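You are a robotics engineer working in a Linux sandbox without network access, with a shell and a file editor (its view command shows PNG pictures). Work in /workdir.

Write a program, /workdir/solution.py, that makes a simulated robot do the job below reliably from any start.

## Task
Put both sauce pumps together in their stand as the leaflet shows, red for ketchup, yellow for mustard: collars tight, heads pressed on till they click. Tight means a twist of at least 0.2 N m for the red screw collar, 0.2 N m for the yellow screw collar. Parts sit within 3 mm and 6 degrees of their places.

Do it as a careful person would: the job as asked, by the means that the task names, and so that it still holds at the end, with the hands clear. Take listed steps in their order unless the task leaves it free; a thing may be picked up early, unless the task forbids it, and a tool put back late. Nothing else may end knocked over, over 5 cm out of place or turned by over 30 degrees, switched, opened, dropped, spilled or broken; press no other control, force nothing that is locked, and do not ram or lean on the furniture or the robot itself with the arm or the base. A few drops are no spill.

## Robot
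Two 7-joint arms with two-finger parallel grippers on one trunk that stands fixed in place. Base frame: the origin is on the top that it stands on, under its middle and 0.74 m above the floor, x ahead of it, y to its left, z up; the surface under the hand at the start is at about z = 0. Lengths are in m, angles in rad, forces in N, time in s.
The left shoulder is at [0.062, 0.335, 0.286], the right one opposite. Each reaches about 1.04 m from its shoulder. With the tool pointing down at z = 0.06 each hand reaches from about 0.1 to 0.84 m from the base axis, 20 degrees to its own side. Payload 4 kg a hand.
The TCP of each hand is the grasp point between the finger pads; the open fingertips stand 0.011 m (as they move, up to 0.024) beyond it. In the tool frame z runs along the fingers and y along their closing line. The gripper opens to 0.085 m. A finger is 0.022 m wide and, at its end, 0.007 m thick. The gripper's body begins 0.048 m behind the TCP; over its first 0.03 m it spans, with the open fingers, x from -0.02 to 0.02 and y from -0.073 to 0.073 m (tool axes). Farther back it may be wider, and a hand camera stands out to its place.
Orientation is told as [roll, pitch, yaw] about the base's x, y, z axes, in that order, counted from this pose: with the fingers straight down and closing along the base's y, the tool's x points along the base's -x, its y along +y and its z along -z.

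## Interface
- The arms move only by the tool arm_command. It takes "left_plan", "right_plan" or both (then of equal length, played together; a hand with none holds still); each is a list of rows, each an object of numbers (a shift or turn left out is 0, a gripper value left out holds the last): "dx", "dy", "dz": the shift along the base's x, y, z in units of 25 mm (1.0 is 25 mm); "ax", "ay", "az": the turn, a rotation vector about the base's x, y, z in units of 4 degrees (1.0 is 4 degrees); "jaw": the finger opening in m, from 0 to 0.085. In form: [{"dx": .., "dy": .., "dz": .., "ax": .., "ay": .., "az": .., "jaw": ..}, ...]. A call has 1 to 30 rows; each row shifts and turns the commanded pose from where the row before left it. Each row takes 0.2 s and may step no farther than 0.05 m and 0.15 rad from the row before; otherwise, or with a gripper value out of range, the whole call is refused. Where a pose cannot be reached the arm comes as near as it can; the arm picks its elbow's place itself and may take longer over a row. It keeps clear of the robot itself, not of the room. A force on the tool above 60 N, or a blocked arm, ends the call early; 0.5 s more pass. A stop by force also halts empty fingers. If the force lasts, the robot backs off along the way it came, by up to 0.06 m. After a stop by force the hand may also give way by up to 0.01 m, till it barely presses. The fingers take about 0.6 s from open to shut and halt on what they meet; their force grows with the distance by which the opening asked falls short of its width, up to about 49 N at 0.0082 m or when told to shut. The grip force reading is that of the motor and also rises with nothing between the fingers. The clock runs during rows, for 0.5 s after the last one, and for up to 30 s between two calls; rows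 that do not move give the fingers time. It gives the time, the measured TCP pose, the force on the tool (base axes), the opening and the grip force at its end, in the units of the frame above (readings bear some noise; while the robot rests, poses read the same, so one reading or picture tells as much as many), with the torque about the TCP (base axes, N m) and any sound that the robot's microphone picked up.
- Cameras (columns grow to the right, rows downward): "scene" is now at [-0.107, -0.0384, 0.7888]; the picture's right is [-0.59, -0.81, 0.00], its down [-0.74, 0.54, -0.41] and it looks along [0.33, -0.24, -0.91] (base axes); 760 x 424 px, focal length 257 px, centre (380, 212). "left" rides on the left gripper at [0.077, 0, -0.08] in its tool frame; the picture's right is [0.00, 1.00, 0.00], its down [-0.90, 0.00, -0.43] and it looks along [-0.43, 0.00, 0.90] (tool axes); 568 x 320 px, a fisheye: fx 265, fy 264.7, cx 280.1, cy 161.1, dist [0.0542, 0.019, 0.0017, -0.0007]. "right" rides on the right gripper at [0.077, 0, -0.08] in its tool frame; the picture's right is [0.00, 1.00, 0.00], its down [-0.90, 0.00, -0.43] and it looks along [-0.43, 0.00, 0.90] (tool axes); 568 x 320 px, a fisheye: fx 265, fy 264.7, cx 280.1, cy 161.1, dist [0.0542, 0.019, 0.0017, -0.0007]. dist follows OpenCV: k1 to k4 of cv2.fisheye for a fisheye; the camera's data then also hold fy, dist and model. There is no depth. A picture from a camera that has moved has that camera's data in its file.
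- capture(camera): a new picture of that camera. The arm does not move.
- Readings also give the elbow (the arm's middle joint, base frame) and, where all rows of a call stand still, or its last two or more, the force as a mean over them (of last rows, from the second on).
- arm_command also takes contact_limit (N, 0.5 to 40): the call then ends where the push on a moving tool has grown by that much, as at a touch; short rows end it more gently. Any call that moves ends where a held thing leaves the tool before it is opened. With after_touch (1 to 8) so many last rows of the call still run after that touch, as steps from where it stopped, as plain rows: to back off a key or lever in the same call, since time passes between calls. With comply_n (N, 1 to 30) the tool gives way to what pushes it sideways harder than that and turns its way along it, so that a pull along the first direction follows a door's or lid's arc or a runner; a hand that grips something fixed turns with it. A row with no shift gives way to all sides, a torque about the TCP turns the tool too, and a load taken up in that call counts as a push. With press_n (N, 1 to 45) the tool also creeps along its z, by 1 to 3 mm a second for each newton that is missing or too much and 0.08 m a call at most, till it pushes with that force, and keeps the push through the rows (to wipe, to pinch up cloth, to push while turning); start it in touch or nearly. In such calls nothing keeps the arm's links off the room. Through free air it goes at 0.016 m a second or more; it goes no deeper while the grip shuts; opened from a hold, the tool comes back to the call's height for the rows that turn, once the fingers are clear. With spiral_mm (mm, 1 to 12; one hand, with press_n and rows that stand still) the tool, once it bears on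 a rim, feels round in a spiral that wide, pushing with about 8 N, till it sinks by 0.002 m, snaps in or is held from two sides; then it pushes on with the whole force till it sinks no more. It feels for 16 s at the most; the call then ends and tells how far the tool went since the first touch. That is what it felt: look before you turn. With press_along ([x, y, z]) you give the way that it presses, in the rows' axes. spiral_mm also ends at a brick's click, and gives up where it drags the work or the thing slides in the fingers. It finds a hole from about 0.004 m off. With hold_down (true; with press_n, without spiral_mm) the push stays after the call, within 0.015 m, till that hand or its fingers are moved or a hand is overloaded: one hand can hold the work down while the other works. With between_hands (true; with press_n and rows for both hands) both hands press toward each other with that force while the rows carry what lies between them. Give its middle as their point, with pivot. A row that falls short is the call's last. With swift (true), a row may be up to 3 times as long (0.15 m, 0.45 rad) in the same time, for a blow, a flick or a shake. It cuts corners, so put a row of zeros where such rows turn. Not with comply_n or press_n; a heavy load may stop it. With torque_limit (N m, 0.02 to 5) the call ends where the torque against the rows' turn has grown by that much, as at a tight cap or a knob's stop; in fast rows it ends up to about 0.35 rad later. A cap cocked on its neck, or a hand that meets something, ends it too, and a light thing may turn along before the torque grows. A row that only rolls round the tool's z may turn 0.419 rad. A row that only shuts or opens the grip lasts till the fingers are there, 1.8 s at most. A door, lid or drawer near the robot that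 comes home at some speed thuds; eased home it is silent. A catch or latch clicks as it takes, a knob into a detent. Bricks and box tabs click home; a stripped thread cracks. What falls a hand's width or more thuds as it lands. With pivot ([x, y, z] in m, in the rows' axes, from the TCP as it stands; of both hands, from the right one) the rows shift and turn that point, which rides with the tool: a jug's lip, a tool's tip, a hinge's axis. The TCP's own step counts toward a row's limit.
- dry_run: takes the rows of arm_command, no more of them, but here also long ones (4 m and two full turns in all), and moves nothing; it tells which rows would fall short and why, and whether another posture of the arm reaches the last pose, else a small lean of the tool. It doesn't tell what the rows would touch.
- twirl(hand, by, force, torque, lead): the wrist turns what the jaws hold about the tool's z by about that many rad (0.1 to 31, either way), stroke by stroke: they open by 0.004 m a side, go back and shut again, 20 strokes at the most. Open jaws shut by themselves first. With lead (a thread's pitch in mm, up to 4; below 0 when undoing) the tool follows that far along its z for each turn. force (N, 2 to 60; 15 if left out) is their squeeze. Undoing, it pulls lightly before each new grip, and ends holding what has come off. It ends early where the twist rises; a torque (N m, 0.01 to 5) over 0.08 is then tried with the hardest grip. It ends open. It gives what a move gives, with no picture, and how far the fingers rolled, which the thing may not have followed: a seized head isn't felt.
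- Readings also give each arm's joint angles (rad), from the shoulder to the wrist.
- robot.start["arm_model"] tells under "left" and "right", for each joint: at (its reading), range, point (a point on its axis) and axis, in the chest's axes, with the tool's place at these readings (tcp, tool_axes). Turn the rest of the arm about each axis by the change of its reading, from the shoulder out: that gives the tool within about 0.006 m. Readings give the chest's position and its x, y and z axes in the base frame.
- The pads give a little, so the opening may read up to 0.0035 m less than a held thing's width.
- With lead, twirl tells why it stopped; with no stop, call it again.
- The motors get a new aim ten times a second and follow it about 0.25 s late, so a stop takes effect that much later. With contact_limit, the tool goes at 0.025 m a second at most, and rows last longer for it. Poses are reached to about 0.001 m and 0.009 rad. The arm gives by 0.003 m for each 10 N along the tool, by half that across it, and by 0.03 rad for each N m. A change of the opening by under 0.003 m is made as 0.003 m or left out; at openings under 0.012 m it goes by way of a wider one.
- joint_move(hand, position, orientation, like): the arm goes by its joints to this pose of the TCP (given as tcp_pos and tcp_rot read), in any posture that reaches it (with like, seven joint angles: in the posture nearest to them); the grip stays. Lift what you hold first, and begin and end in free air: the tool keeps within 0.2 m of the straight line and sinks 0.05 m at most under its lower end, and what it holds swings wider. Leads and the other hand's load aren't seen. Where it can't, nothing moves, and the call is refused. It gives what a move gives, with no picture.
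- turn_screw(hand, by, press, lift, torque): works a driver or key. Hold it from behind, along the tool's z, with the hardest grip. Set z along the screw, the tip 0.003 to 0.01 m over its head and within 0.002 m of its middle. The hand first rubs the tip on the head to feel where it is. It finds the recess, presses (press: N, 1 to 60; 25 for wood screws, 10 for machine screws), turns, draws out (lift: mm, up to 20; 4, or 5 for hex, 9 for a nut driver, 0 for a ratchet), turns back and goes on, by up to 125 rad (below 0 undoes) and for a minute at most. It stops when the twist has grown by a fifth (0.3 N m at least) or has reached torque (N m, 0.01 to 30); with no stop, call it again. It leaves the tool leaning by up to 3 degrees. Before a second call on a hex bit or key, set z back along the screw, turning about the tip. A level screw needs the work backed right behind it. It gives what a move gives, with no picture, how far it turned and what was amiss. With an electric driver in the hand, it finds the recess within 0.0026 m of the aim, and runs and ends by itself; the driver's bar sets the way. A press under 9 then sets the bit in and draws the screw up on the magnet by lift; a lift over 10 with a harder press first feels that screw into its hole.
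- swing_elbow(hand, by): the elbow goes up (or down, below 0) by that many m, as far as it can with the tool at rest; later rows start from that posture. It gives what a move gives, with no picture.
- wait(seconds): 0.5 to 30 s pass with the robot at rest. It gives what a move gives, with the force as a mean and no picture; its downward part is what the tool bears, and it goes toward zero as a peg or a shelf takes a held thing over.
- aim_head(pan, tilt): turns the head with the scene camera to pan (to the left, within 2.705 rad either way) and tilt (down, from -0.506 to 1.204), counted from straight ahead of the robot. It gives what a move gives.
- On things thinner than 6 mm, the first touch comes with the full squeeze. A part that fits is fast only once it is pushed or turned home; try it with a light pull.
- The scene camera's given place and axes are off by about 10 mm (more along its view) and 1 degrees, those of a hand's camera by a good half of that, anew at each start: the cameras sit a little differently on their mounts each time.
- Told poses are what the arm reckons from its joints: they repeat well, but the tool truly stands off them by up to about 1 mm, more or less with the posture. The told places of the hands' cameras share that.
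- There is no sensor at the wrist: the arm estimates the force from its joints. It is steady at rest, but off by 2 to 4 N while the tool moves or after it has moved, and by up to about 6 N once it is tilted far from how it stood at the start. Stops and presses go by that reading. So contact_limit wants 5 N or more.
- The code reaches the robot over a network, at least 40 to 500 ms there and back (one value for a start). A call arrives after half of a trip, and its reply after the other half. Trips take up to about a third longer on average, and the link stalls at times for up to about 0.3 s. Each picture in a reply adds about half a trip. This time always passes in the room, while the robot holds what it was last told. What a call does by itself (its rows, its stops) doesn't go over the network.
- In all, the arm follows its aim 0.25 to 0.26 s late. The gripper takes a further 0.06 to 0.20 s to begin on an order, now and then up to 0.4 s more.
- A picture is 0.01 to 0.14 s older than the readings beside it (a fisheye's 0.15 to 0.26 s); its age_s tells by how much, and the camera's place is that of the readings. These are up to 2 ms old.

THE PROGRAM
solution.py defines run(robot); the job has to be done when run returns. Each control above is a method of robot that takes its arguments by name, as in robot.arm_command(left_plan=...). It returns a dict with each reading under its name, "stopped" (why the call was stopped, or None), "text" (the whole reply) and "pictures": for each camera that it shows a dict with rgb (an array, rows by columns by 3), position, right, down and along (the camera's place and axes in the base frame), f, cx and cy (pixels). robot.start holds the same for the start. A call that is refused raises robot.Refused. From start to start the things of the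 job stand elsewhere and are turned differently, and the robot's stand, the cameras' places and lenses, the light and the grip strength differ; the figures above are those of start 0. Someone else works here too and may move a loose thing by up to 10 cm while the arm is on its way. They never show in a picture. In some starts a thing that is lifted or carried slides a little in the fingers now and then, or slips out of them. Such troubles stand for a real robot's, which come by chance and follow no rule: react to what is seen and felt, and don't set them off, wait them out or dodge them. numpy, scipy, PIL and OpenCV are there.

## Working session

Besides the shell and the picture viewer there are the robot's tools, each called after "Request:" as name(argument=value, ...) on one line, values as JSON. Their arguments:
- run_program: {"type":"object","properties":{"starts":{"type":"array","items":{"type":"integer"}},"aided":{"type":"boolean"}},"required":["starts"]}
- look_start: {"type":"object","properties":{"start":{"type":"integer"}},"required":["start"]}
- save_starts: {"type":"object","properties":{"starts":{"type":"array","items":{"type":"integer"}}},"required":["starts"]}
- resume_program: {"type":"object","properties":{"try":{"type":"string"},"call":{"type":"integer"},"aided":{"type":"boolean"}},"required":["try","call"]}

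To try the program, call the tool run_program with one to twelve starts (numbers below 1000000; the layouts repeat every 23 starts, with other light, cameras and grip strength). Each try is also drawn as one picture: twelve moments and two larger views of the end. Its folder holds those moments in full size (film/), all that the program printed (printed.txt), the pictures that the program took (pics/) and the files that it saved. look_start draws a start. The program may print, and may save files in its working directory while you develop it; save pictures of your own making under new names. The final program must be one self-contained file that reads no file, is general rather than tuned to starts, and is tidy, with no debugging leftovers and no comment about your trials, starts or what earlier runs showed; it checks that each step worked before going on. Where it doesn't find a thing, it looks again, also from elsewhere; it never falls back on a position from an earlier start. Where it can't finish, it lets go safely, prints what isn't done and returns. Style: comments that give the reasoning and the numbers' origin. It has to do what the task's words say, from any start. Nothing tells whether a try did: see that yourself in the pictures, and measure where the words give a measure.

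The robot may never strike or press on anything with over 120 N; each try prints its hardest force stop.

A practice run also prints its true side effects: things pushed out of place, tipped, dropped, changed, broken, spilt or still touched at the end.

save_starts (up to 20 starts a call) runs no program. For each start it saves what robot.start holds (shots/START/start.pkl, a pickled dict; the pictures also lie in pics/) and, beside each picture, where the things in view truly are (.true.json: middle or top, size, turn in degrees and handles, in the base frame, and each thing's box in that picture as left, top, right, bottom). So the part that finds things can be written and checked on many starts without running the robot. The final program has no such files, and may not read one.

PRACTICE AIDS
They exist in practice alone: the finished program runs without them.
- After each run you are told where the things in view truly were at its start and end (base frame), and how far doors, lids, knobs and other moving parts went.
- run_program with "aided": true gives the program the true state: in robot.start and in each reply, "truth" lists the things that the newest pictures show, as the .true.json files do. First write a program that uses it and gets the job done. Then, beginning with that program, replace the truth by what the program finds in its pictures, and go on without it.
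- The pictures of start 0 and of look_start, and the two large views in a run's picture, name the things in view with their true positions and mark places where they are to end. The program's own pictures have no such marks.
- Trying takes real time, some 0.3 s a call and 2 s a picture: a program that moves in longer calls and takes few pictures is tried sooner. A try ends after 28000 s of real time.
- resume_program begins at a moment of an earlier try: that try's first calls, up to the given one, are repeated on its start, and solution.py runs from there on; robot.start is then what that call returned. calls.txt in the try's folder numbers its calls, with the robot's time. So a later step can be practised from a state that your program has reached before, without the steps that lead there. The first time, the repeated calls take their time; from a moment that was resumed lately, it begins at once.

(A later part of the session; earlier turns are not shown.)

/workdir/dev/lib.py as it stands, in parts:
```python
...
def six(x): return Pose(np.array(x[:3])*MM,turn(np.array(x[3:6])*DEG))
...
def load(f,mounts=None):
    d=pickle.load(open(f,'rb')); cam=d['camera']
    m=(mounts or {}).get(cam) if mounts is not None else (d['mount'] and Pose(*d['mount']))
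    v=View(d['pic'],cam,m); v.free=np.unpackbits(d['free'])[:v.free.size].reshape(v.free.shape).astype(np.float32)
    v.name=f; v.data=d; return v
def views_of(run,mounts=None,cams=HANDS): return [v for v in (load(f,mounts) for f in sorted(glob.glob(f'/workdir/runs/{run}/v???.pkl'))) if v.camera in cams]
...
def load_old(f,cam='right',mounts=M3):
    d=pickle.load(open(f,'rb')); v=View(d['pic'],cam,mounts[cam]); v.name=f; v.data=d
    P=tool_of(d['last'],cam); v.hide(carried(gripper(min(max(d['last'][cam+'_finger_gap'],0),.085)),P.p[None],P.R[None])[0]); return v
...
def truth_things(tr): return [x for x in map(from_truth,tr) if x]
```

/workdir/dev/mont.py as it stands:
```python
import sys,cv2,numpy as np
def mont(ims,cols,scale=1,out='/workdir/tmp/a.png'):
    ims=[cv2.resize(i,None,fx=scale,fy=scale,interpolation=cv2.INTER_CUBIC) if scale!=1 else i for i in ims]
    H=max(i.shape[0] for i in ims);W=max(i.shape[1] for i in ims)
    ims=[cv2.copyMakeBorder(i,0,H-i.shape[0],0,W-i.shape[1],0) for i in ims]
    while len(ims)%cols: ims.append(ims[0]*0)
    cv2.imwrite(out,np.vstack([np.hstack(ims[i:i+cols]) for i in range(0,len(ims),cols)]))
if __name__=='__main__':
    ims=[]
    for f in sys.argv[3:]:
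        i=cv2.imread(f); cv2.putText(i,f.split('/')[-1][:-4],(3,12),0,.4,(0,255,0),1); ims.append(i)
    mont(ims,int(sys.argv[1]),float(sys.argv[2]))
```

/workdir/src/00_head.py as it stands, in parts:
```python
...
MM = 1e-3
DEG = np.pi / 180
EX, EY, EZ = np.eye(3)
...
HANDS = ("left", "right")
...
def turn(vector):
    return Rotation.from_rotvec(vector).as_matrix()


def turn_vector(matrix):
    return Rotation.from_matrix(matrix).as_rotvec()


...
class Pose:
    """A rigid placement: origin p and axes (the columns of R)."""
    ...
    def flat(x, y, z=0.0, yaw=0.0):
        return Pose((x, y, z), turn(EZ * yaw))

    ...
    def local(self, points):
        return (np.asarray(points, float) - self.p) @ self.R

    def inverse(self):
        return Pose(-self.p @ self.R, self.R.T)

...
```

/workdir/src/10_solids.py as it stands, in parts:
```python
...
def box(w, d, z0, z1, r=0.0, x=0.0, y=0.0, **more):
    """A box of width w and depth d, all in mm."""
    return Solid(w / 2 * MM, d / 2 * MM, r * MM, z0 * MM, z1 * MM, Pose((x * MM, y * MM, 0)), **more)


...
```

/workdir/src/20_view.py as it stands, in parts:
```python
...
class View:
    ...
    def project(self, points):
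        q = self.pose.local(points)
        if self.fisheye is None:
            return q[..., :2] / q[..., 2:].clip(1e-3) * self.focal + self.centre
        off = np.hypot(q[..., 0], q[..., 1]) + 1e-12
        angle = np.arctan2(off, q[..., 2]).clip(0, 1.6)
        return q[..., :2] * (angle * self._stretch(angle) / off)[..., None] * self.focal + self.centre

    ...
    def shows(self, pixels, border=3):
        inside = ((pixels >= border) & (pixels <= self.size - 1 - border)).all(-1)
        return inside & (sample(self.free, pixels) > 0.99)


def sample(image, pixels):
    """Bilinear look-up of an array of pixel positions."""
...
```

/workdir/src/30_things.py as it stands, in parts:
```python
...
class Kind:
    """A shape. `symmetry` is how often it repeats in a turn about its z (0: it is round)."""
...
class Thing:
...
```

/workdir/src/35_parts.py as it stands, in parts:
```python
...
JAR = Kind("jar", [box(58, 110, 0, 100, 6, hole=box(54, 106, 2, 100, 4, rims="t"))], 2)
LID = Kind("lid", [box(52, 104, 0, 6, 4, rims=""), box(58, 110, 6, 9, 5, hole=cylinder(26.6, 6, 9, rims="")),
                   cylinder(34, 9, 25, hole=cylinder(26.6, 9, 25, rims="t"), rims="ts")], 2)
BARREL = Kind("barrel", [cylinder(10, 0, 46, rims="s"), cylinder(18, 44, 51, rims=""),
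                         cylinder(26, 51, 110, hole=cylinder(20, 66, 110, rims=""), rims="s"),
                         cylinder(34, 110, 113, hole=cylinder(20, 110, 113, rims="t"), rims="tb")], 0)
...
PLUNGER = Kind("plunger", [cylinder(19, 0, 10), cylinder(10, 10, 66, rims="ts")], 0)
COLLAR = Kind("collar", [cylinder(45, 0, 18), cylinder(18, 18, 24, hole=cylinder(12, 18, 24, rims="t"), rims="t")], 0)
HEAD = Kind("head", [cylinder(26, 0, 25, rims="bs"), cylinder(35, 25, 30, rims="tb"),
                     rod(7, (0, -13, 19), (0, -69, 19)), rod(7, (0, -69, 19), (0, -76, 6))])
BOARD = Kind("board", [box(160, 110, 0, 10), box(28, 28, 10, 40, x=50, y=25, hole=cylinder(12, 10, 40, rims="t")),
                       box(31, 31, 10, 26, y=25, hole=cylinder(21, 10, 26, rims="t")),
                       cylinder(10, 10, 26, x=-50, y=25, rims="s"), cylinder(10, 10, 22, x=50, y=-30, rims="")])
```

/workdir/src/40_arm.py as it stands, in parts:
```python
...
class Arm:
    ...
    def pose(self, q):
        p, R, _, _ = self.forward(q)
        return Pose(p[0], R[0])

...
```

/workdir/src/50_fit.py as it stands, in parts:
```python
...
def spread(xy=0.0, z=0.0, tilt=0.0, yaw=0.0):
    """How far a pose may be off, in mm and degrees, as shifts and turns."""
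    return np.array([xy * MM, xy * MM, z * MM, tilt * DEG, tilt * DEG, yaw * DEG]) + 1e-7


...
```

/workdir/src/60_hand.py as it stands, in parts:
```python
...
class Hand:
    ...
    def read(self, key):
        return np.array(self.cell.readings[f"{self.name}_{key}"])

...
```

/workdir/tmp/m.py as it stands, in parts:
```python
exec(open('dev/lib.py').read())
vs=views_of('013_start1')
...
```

View /workdir/tmp/a.png

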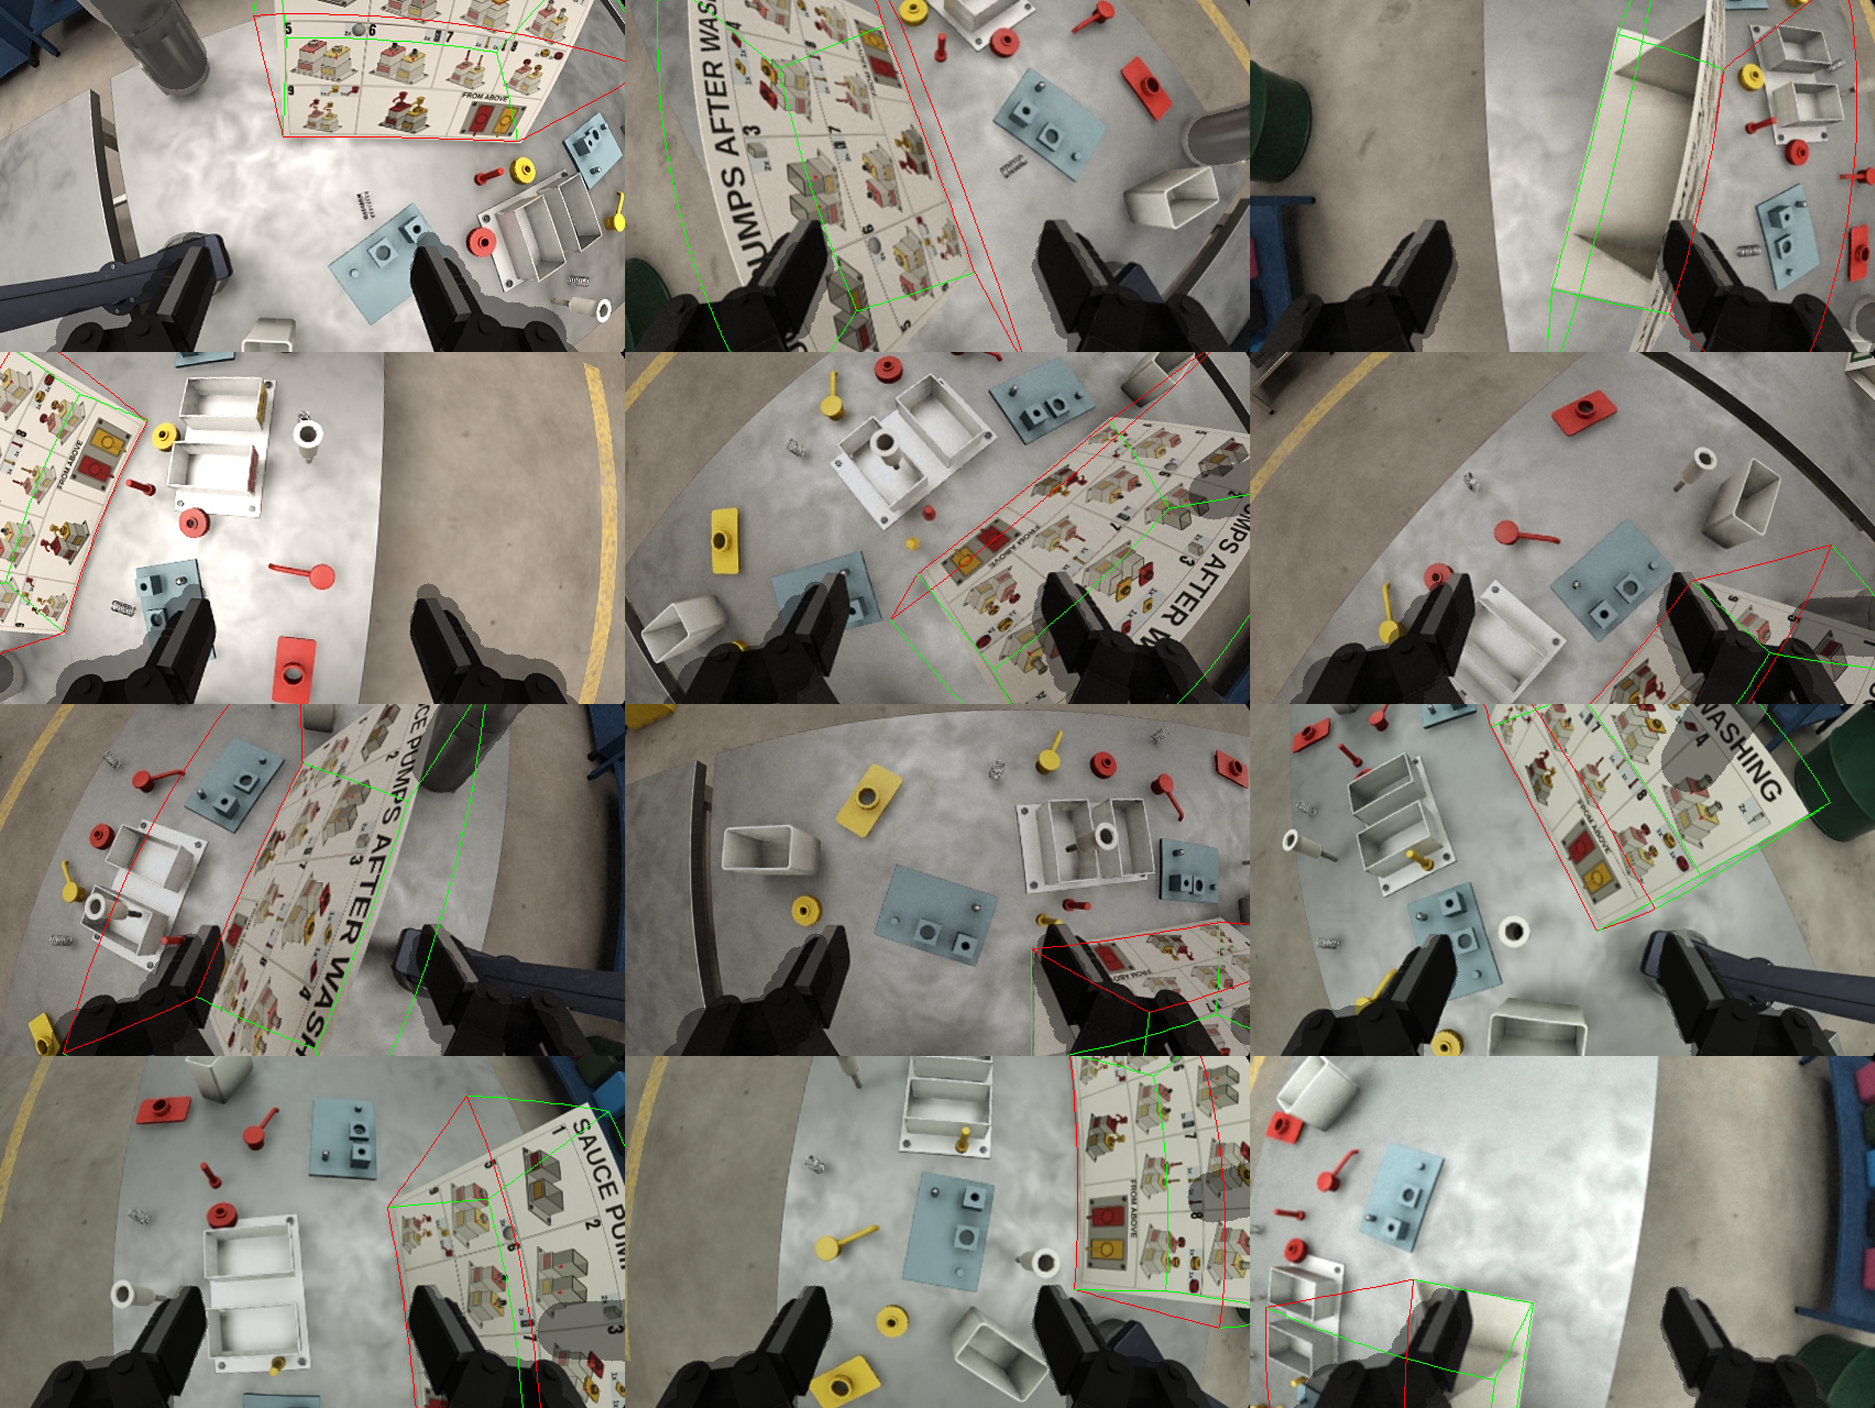

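```bash
cd /workdir && cat >> src/35_parts.py <<'E'
SHEET = box(420, 4, 0, 303)
SHEET.at = Pose((0, -0.0945, 0.002), turn(-30 * DEG * EX))
LEAFLET = Kind("leaflet", [SHEET, box(420, 193, 0, 4, rims="t"), box(340, 100, 4, 140, y=40, rims="")])
E
cat >> dev/lib.py <<'E'
RUNS={int(r.split('start')[1])%23:r.split('/')[-1] for r in sorted(glob.glob('/workdir/runs/01[345]_start*'))}
def all_truth(vs):
    T=[]
    for v in vs:
        for t in truth_things(v.data['truth'] or []):
            if not any(o.kind is t.kind and np.linalg.norm(o.pose.p-t.pose.p)<.01 for o in T): T.append(t)
    return T
def to_six(P): return np.r_[P.p/MM,turn_vector(P.R)/DEG]
def mount_of(vs,cam):
    v=[v for v in vs if v.camera==cam][0]; return v.told.inverse()@v.pose
E
cat > tmp/t.py <<'E'
exec(open('dev/lib.py').read())
out={}
for L in sorted(RUNS):
    t0=time.time()
    vs=views_of(RUNS[L]); T=all_truth(vs); P0={id(t):t.pose for t in T}
    G=[t for t in T if t.kind in (BOARD,LID) and t.true_tilt==0]; O=[t for t in T if t not in G and t.true_tilt==0]
    fit([([t],spread(5,.3,.1,4)) for t in G],vs,O,(12,8,6,4,3,2),{c:spread(6,6,.7,.7) for c in HANDS})
    a=[to_six(mount_of(vs,c)) for c in HANDS]
    G=[t for t in T if t.kind in (BOARD,LID,JAR,COLLAR,HEAD,BARREL,PLUNGER) and t.true_tilt==0]; O=[t for t in T if t not in G and t.true_tilt==0]
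    fit([([t],spread(5,.3,.1,4)) for t in G],vs,O,(4,3,2,1.5),{c:spread(6,6,.7,.7) for c in HANDS})
    b=[to_six(mount_of(vs,c)) for c in HANDS]
    e=np.array([t.pose.p-P0[id(t)].p for t in G])/MM
    print(L,len(T),b[0].round(1),b[1].round(1),'d',np.abs(np.subtract(a,b)).max(0).round(1),'err',e.mean(0).round(1),e.std(0).round(1),round(time.time()-t0,1))
    out[L]={c:to_six(mount_of(vs,c)) for c in HANDS}
pickle.dump(out,open('tmp/mounts.pkl','wb'))
E
python3 tmp/t.py
```

```text
0 19 [-0.1  5.5  5.6 -0.1  0.2  0.1] [ 0.6 -6.5 -2.3 -0.1 -0.3  0.1] d [0.6 0.2 1.6 0.  0.1 0. ] err [-0.1 -0.1 -0. ] [5.5 0.6 0.3] 2.3
1 18 [-1.7 -2.5 -0.3  0.4 -0.1  0.1] [  3.6  -3.6 -21.4  -0.2  -0.1   0.5] d [0.2 0.1 1.8 0.1 0.1 0. ] err [ 1.6  0.9 -0. ] [0.6 0.7 0.3] 2.2
2 17 [ 8.7  3.2 -3.8  0.3  0.1  0.6] [ 2.1 -6.  -4.8  0.   0.3  0.1] d [0.6 0.6 1.4 0.1 0.  0. ] err [ 2.6  0.3 -0. ] [4.  1.4 0.3] 2.2
3 18 [-5.5  2.9 -5.9 -0.3  0.1  0.2] [ 6.9  1.8 -5.2  0.7  0.1  0.3] d [1.  0.7 1.5 0.1 0.  0. ] err [ 2.1 -0.2 -0. ] [4.8 1.4 0.3] 2.0
4 18 [-1.2 -6.1 -5.4  0.6 -0.6 -0.9] [ 1.5  1.9 -1.8  0.1  0.  -0.1] d [1.5 1.3 1.1 0.2 0.2 0. ] err [ 1.5  0.3 -0. ] [0.8 0.8 0.3] 2.1
5 18 [ 0.2  0.6  2.2 -0.3 -0.2  0.2] [-2.2 -1.  -6.7  0.1  0.1  0.2] d [0.5 2.  1.4 0.2 0.  0. ] err [ 0.9 -0.6 -0. ] [0.8 0.8 0.4] 1.8
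6 18 [-4.   6.1 -3.2  0.  -0.1  0.5] [ 1.3 -4.9 -8.9 -0.5 -0.1 -0.1] d [0.6 0.8 2.  0.1 0.  0.1] err [ 1.5  1.1 -0. ] [1.1 1.7 0.4] 2.2
7 18 [-0.6  2.9 -8.4  0.1  0.2 -0. ] [ 7.4 -2.  -2.1  0.5  0.2 -0.1] d [0.3 1.4 0.5 0.1 0.1 0. ] err [ 1.6  0.5 -0. ] [0.9 0.7 0.4] 2.0
8 18 [-3.4 -0.2  0.2 -0.2  0.5  0.4] [ 3.2  1.3  0.2  0.4  0.1 -0.3] d [1.8 2.6 0.8 0.3 0.2 0. ] err [ 1.5  0.3 -0. ] [0.9 0.5 0.3] 2.3
9 18 [-1.5 -2.2 -4.  -0.1 -0.8  0.2] [ 3.6 -4.  -8.1  0.2  0.3  0.1] d [0.8 1.  1.7 0.1 0.2 0.1] err [ 2.3  0.2 -0. ] [3.5 3.  0.4] 2.1
10 18 [ 4.9  0.3 -6.4 -0.1  0.3  0. ] [  0.8  -0.1 -11.7   0.4   0.3  -0.3] d [1.4 2.1 2.5 0.1 0.2 0. ] err [ 3.2  0.9 -0. ] [6.  1.5 0.3] 2.1
11 18 [ 1.4  2.1  2.4 -0.1  0.2 -0. ] [ 6.5 -3.7 -0.2 -0.3 -0.4 -0.1] d [0.5 2.5 1.4 0.2 0.1 0. ] err [ 1.6  0.3 -0. ] [0.9 0.7 0.3] 2.2
12 16 [-0.4 -1.5 -3.9 -0.5  0.4  0.3] [ 4.8  8.1  0.3 -0.5  0.   0.4] d [0.8 0.7 1.  0.1 0.  0.1] err [ 1.   0.5 -0. ] [0.5 0.6 0.2] 1.2
13 19 [-4.7  2.1 -5.2  0.1  0.2  0.2] [ 4.   0.1 11.6  0.5  0.3  0.1] d [2.3 1.9 0.8 0.3 0.1 0.1] err [ 1.   0.2 -0. ] [1.3 0.7 0.3] 2.1
14 19 [-3.7 -2.8  7.9 -0.1  0.3  0.4] [ 0.8 -4.1 -5.   0.1  0.5  0.1] d [0.9 0.8 2.2 0.1 0.1 0. ] err [ 1.6 -0.7 -0. ] [5.2 4.4 0.3] 2.6
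15 19 [ 6.6  1.5 -2.5 -0.3  0.2 -0.2] [ -0.8   2.  -11.3  -0.5  -0.2  -0.3] d [0.9 1.5 1.9 0.2 0.1 0.1] err [ 2.6  1.6 -0. ] [6.  7.  0.2] 2.7
16 18 [  0.2   3.  -11.4   0.3   0.3   0.3] [ 0.4 -2.6 -3.4 -0.3  0.1  0.2] d [1.2 0.7 0.4 0.  0.  0. ] err [ 2.   0.1 -0. ] [0.8 0.6 0.4] 2.3
17 17 [  2.9  -1.2 -11.2   0.3   0.1   0.4] [ 1.4 -3.1  1.6 -0.5 -0.5 -0.3] d [0.6 1.2 2.  0.1 0.1 0.1] err [ 1.4 -0.2 -0. ] [0.7 0.7 0.3] 1.5
18 18 [-8.4  4.3 -0.  -0.2  0.2 -0.3] [ 2.3  3.  -8.4  0.3 -0.4 -0.6] d [0.4 0.5 1.8 0.  0.  0. ] err [ 0.9 -0.5 -0. ] [0.7 0.6 0.3] 2.3
19 18 [ 4.   3.9  0.3 -0.4  0.8 -0.4] [10.2 -1.3 -3.4  0.1 -0.1  0.3] d [1.2 0.6 1.7 0.1 0.  0. ] err [ 1.1  1.  -0. ] [0.6 0.7 0.4] 2.0
20 17 [  2.1   1.6 -20.5   0.7  -0.1  -0.1] [ 8.4  4.8  6.3 -0.6  0.1 -0.3] d [0.3 1.4 2.1 0.2 0.1 0.1] err [ 0.6  0.1 -0. ] [1.1 0.6 0.2] 1.3
21 18 [ 2.3 -0.6  0.  -0.4  0.3  0.5] [  7.9   1.8 -14.4   0.3   0.1   0.1] d [0.5 2.  1.8 0.1 0.  0.1] err [ 1.8 -1.1 -0. ] [3.1 4.4 0.3] 2.2
22 18 [-2.5  0.2 -1.4  0.3 -0.1 -0.2] [ 2.6 -1.7 -2.8  0.6  0.4 -0.1] d [0.7 1.3 0.3 0.1 0.1 0.1] err [ 1.8 -0.3 -0. ] [1.  0.7 0.4] 2.2
```

```bash
cd /workdir && cat >> dev/lib.py <<'E'
def cal_views(L):
    m=pickle.load(open('/workdir/tmp/mounts.pkl','rb'))[L]; return views_of(RUNS[L],{c:six(x) for c,x in m.items()})
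E
cat > tmp/t.py <<'E'
exec(open('dev/lib.py').read())
ims=[]
for L in (1,3,5,7,9,11):
    vs=cal_views(L); T=[t for t in all_truth(vs) if t.kind is LEAFLET]; print([t.pose.p for t in T]); t=T[0]
    X,Z=np.meshgrid(np.arange(-230,230)*MM,np.arange(330,-20,-1)*MM)
    P=(t.pose@SHEET.at)(np.dstack([X,X*0-.002,Z]))
    acc=0;n=1e-6
    for v in vs:
        px=v.project(P); w=v.shows(px)*(((v.pose.p-P[0,0])@(t.pose@SHEET.at).R[:,1])<-.1)
        acc=acc+sample(v.rgb.astype(np.float32),px)*w[...,None]; n=n+w
    im=(acc/n[...,None]).astype(np.uint8)[:,:,::-1].copy()
    for z in range(0,330,50): cv2.line(im,(0,330-z),(12,330-z),(0,0,255),1)
    ims.append(im)
mont(ims,3,1.3)
E
python3 tmp/t.py
```

```text
[array([ 0.256, -0.277,  0.001])]
[array([ 0.197, -0.047,  0.001])]
[array([ 0.21 , -0.231,  0.001])]
[array([ 0.387, -0.367,  0.001])]
[array([ 0.251, -0.254,  0.001])]
[array([ 0.259, -0.25 ,  0.001])]
```

View /workdir/tmp/a.png

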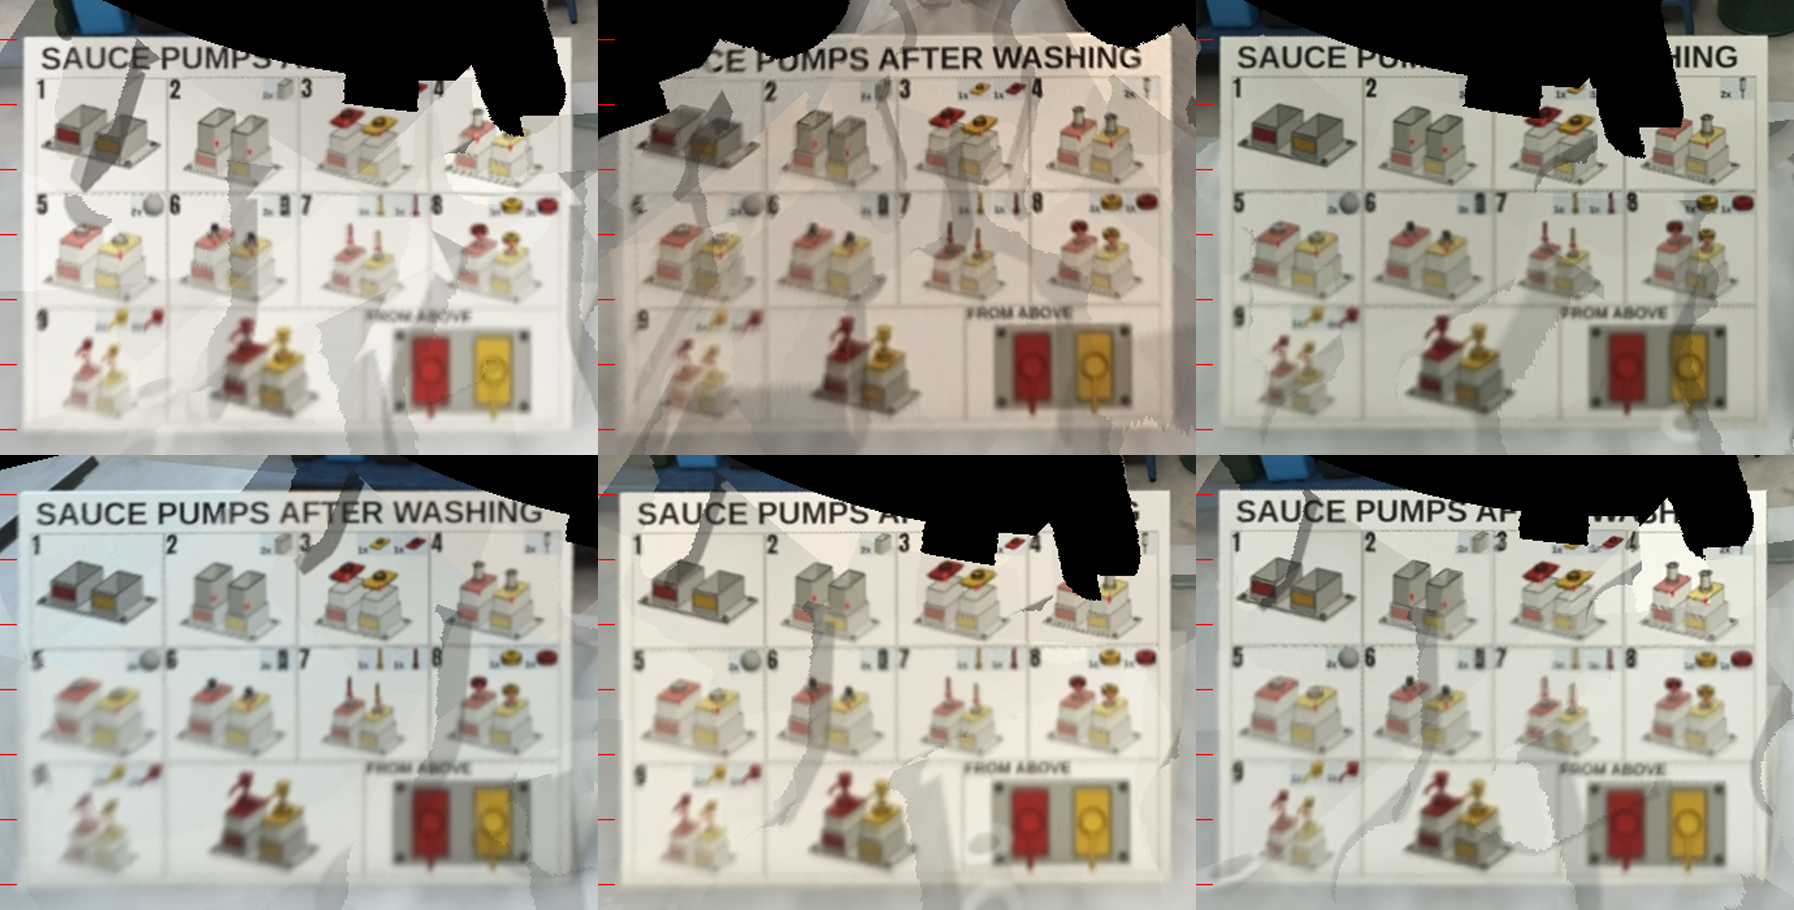

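```bash
cd /workdir && cat > tmp/t.py <<'E'
exec(open('dev/lib.py').read())
vs=[load_old(f) for f in sorted(glob.glob('runs/006_start3/stand?.pkl'))+sorted(glob.glob('runs/005_start3/stand*.pkl'))]+[load_old(f,'left') for f in sorted(glob.glob('runs/006_start3/lstand?.pkl'))]
st=Thing(STAND,Pose.flat(.45,.05,0,90*DEG))
X,Z=np.meshgrid(np.arange(-120,120,.25)*MM,np.arange(70,-10,-.25)*MM)
P=st.pose(np.dstack([X,X*0-.0585,Z])); ims=[]
for v in vs:
    if st.pose.local(v.pose.p)[1]<-.15:
        im=sample(v.rgb,v.project(P))[:,:,::-1].copy()
        for z in range(0,70,10): cv2.line(im,(0,(70-z)*4),(12,(70-z)*4),(0,0,255),1)
        for x in range(-120,120,10): cv2.line(im,((x+120)*4,310),((x+120)*4,320),(0,0,255),1)
        ims.append(im)
print(len(ims)); mont(ims[:6],2,1)
E
python3 tmp/t.py
```

```text
0Traceback (most recent call last):
  File "/workdir/tmp/t.py", line 12, in <module>
    print(len(ims)); mont(ims[:6],2,1)
                     ~~~~^^^^^^^^^^^^^
  File "/workdir/dev/mont.py", line 4, in mont
    H=max(i.shape[0] for i in ims);W=max(i.shape[1] for i in ims)
ValueError: max() iterable argument is empty
```

View /workdir/tmp/a.png

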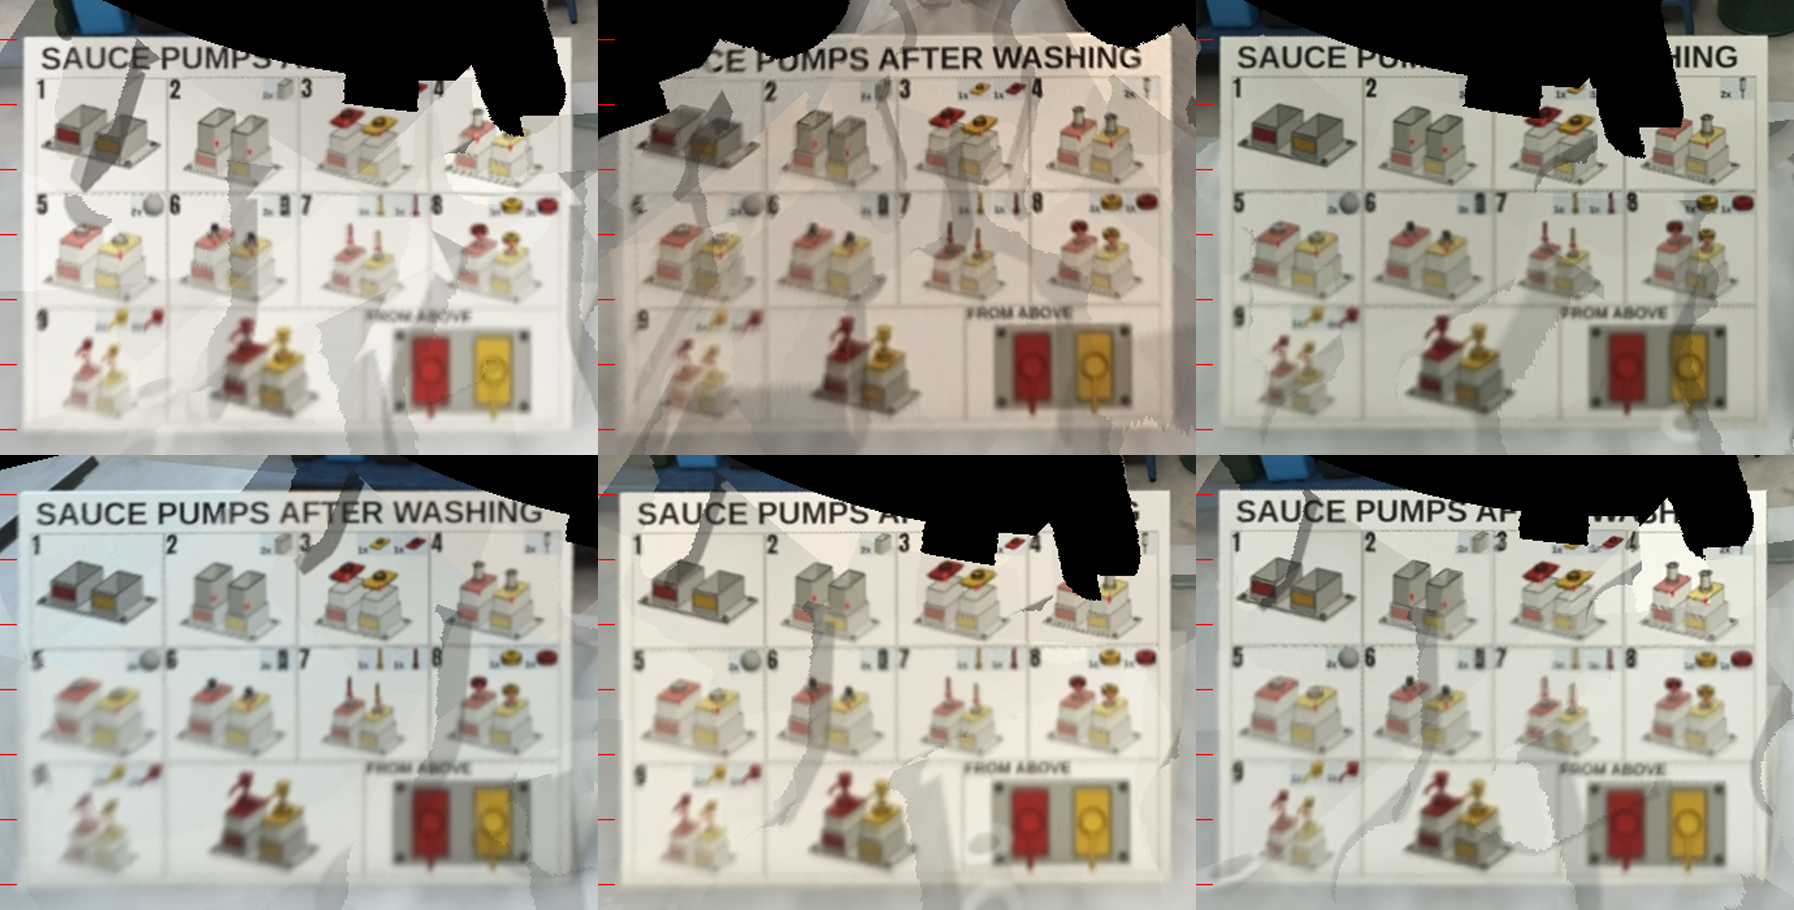

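```bash
cd /workdir && sed -i 's/<-.15:/<-.1:/' tmp/t.py && sed -i 's/^P=st.pose/print([st.pose.local(v.pose.p).round(2) for v in vs]); P=st.pose/' tmp/t.py && python3 tmp/t.py
```

```text
[array([-0.13,  0.07,  0.35]), array([-0.01,  0.14,  0.35]), array([0.11, 0.12, 0.29]), array([ 0.12, -0.  ,  0.32]), array([ 0.08, -0.1 ,  0.32]), array([-0.01, -0.14,  0.32]), array([-0.11, -0.11,  0.29]), array([-0.15, -0.01,  0.29]), array([ 0.19, -0.  ,  0.24]), array([-0.01,  0.14,  0.34]), array([-0.01, -0.  ,  0.38]), array([-0.22, -0.  ,  0.26]), array([-0.22, -0.  ,  0.26]), array([-0.1 ,  0.09,  0.32]), array([-0.14, -0.  ,  0.32]), array([-0.23, -0.01,  0.26]), array([-0.23, -0.01,  0.26]), array([-0.23, -0.  ,  0.26]), array([-0.23, -0.  ,  0.26]), array([-0.23, -0.  ,  0.26]), array([-0.22, -0.  ,  0.26]), array([-0.  ,  0.13,  0.34]), array([0.1 , 0.05, 0.31]), array([ 0.1 , -0.07,  0.31]), array([-0.02, -0.13,  0.31]), array([-0.16, -0.09,  0.29]), array([-0.15,  0.08,  0.27])]
3
```

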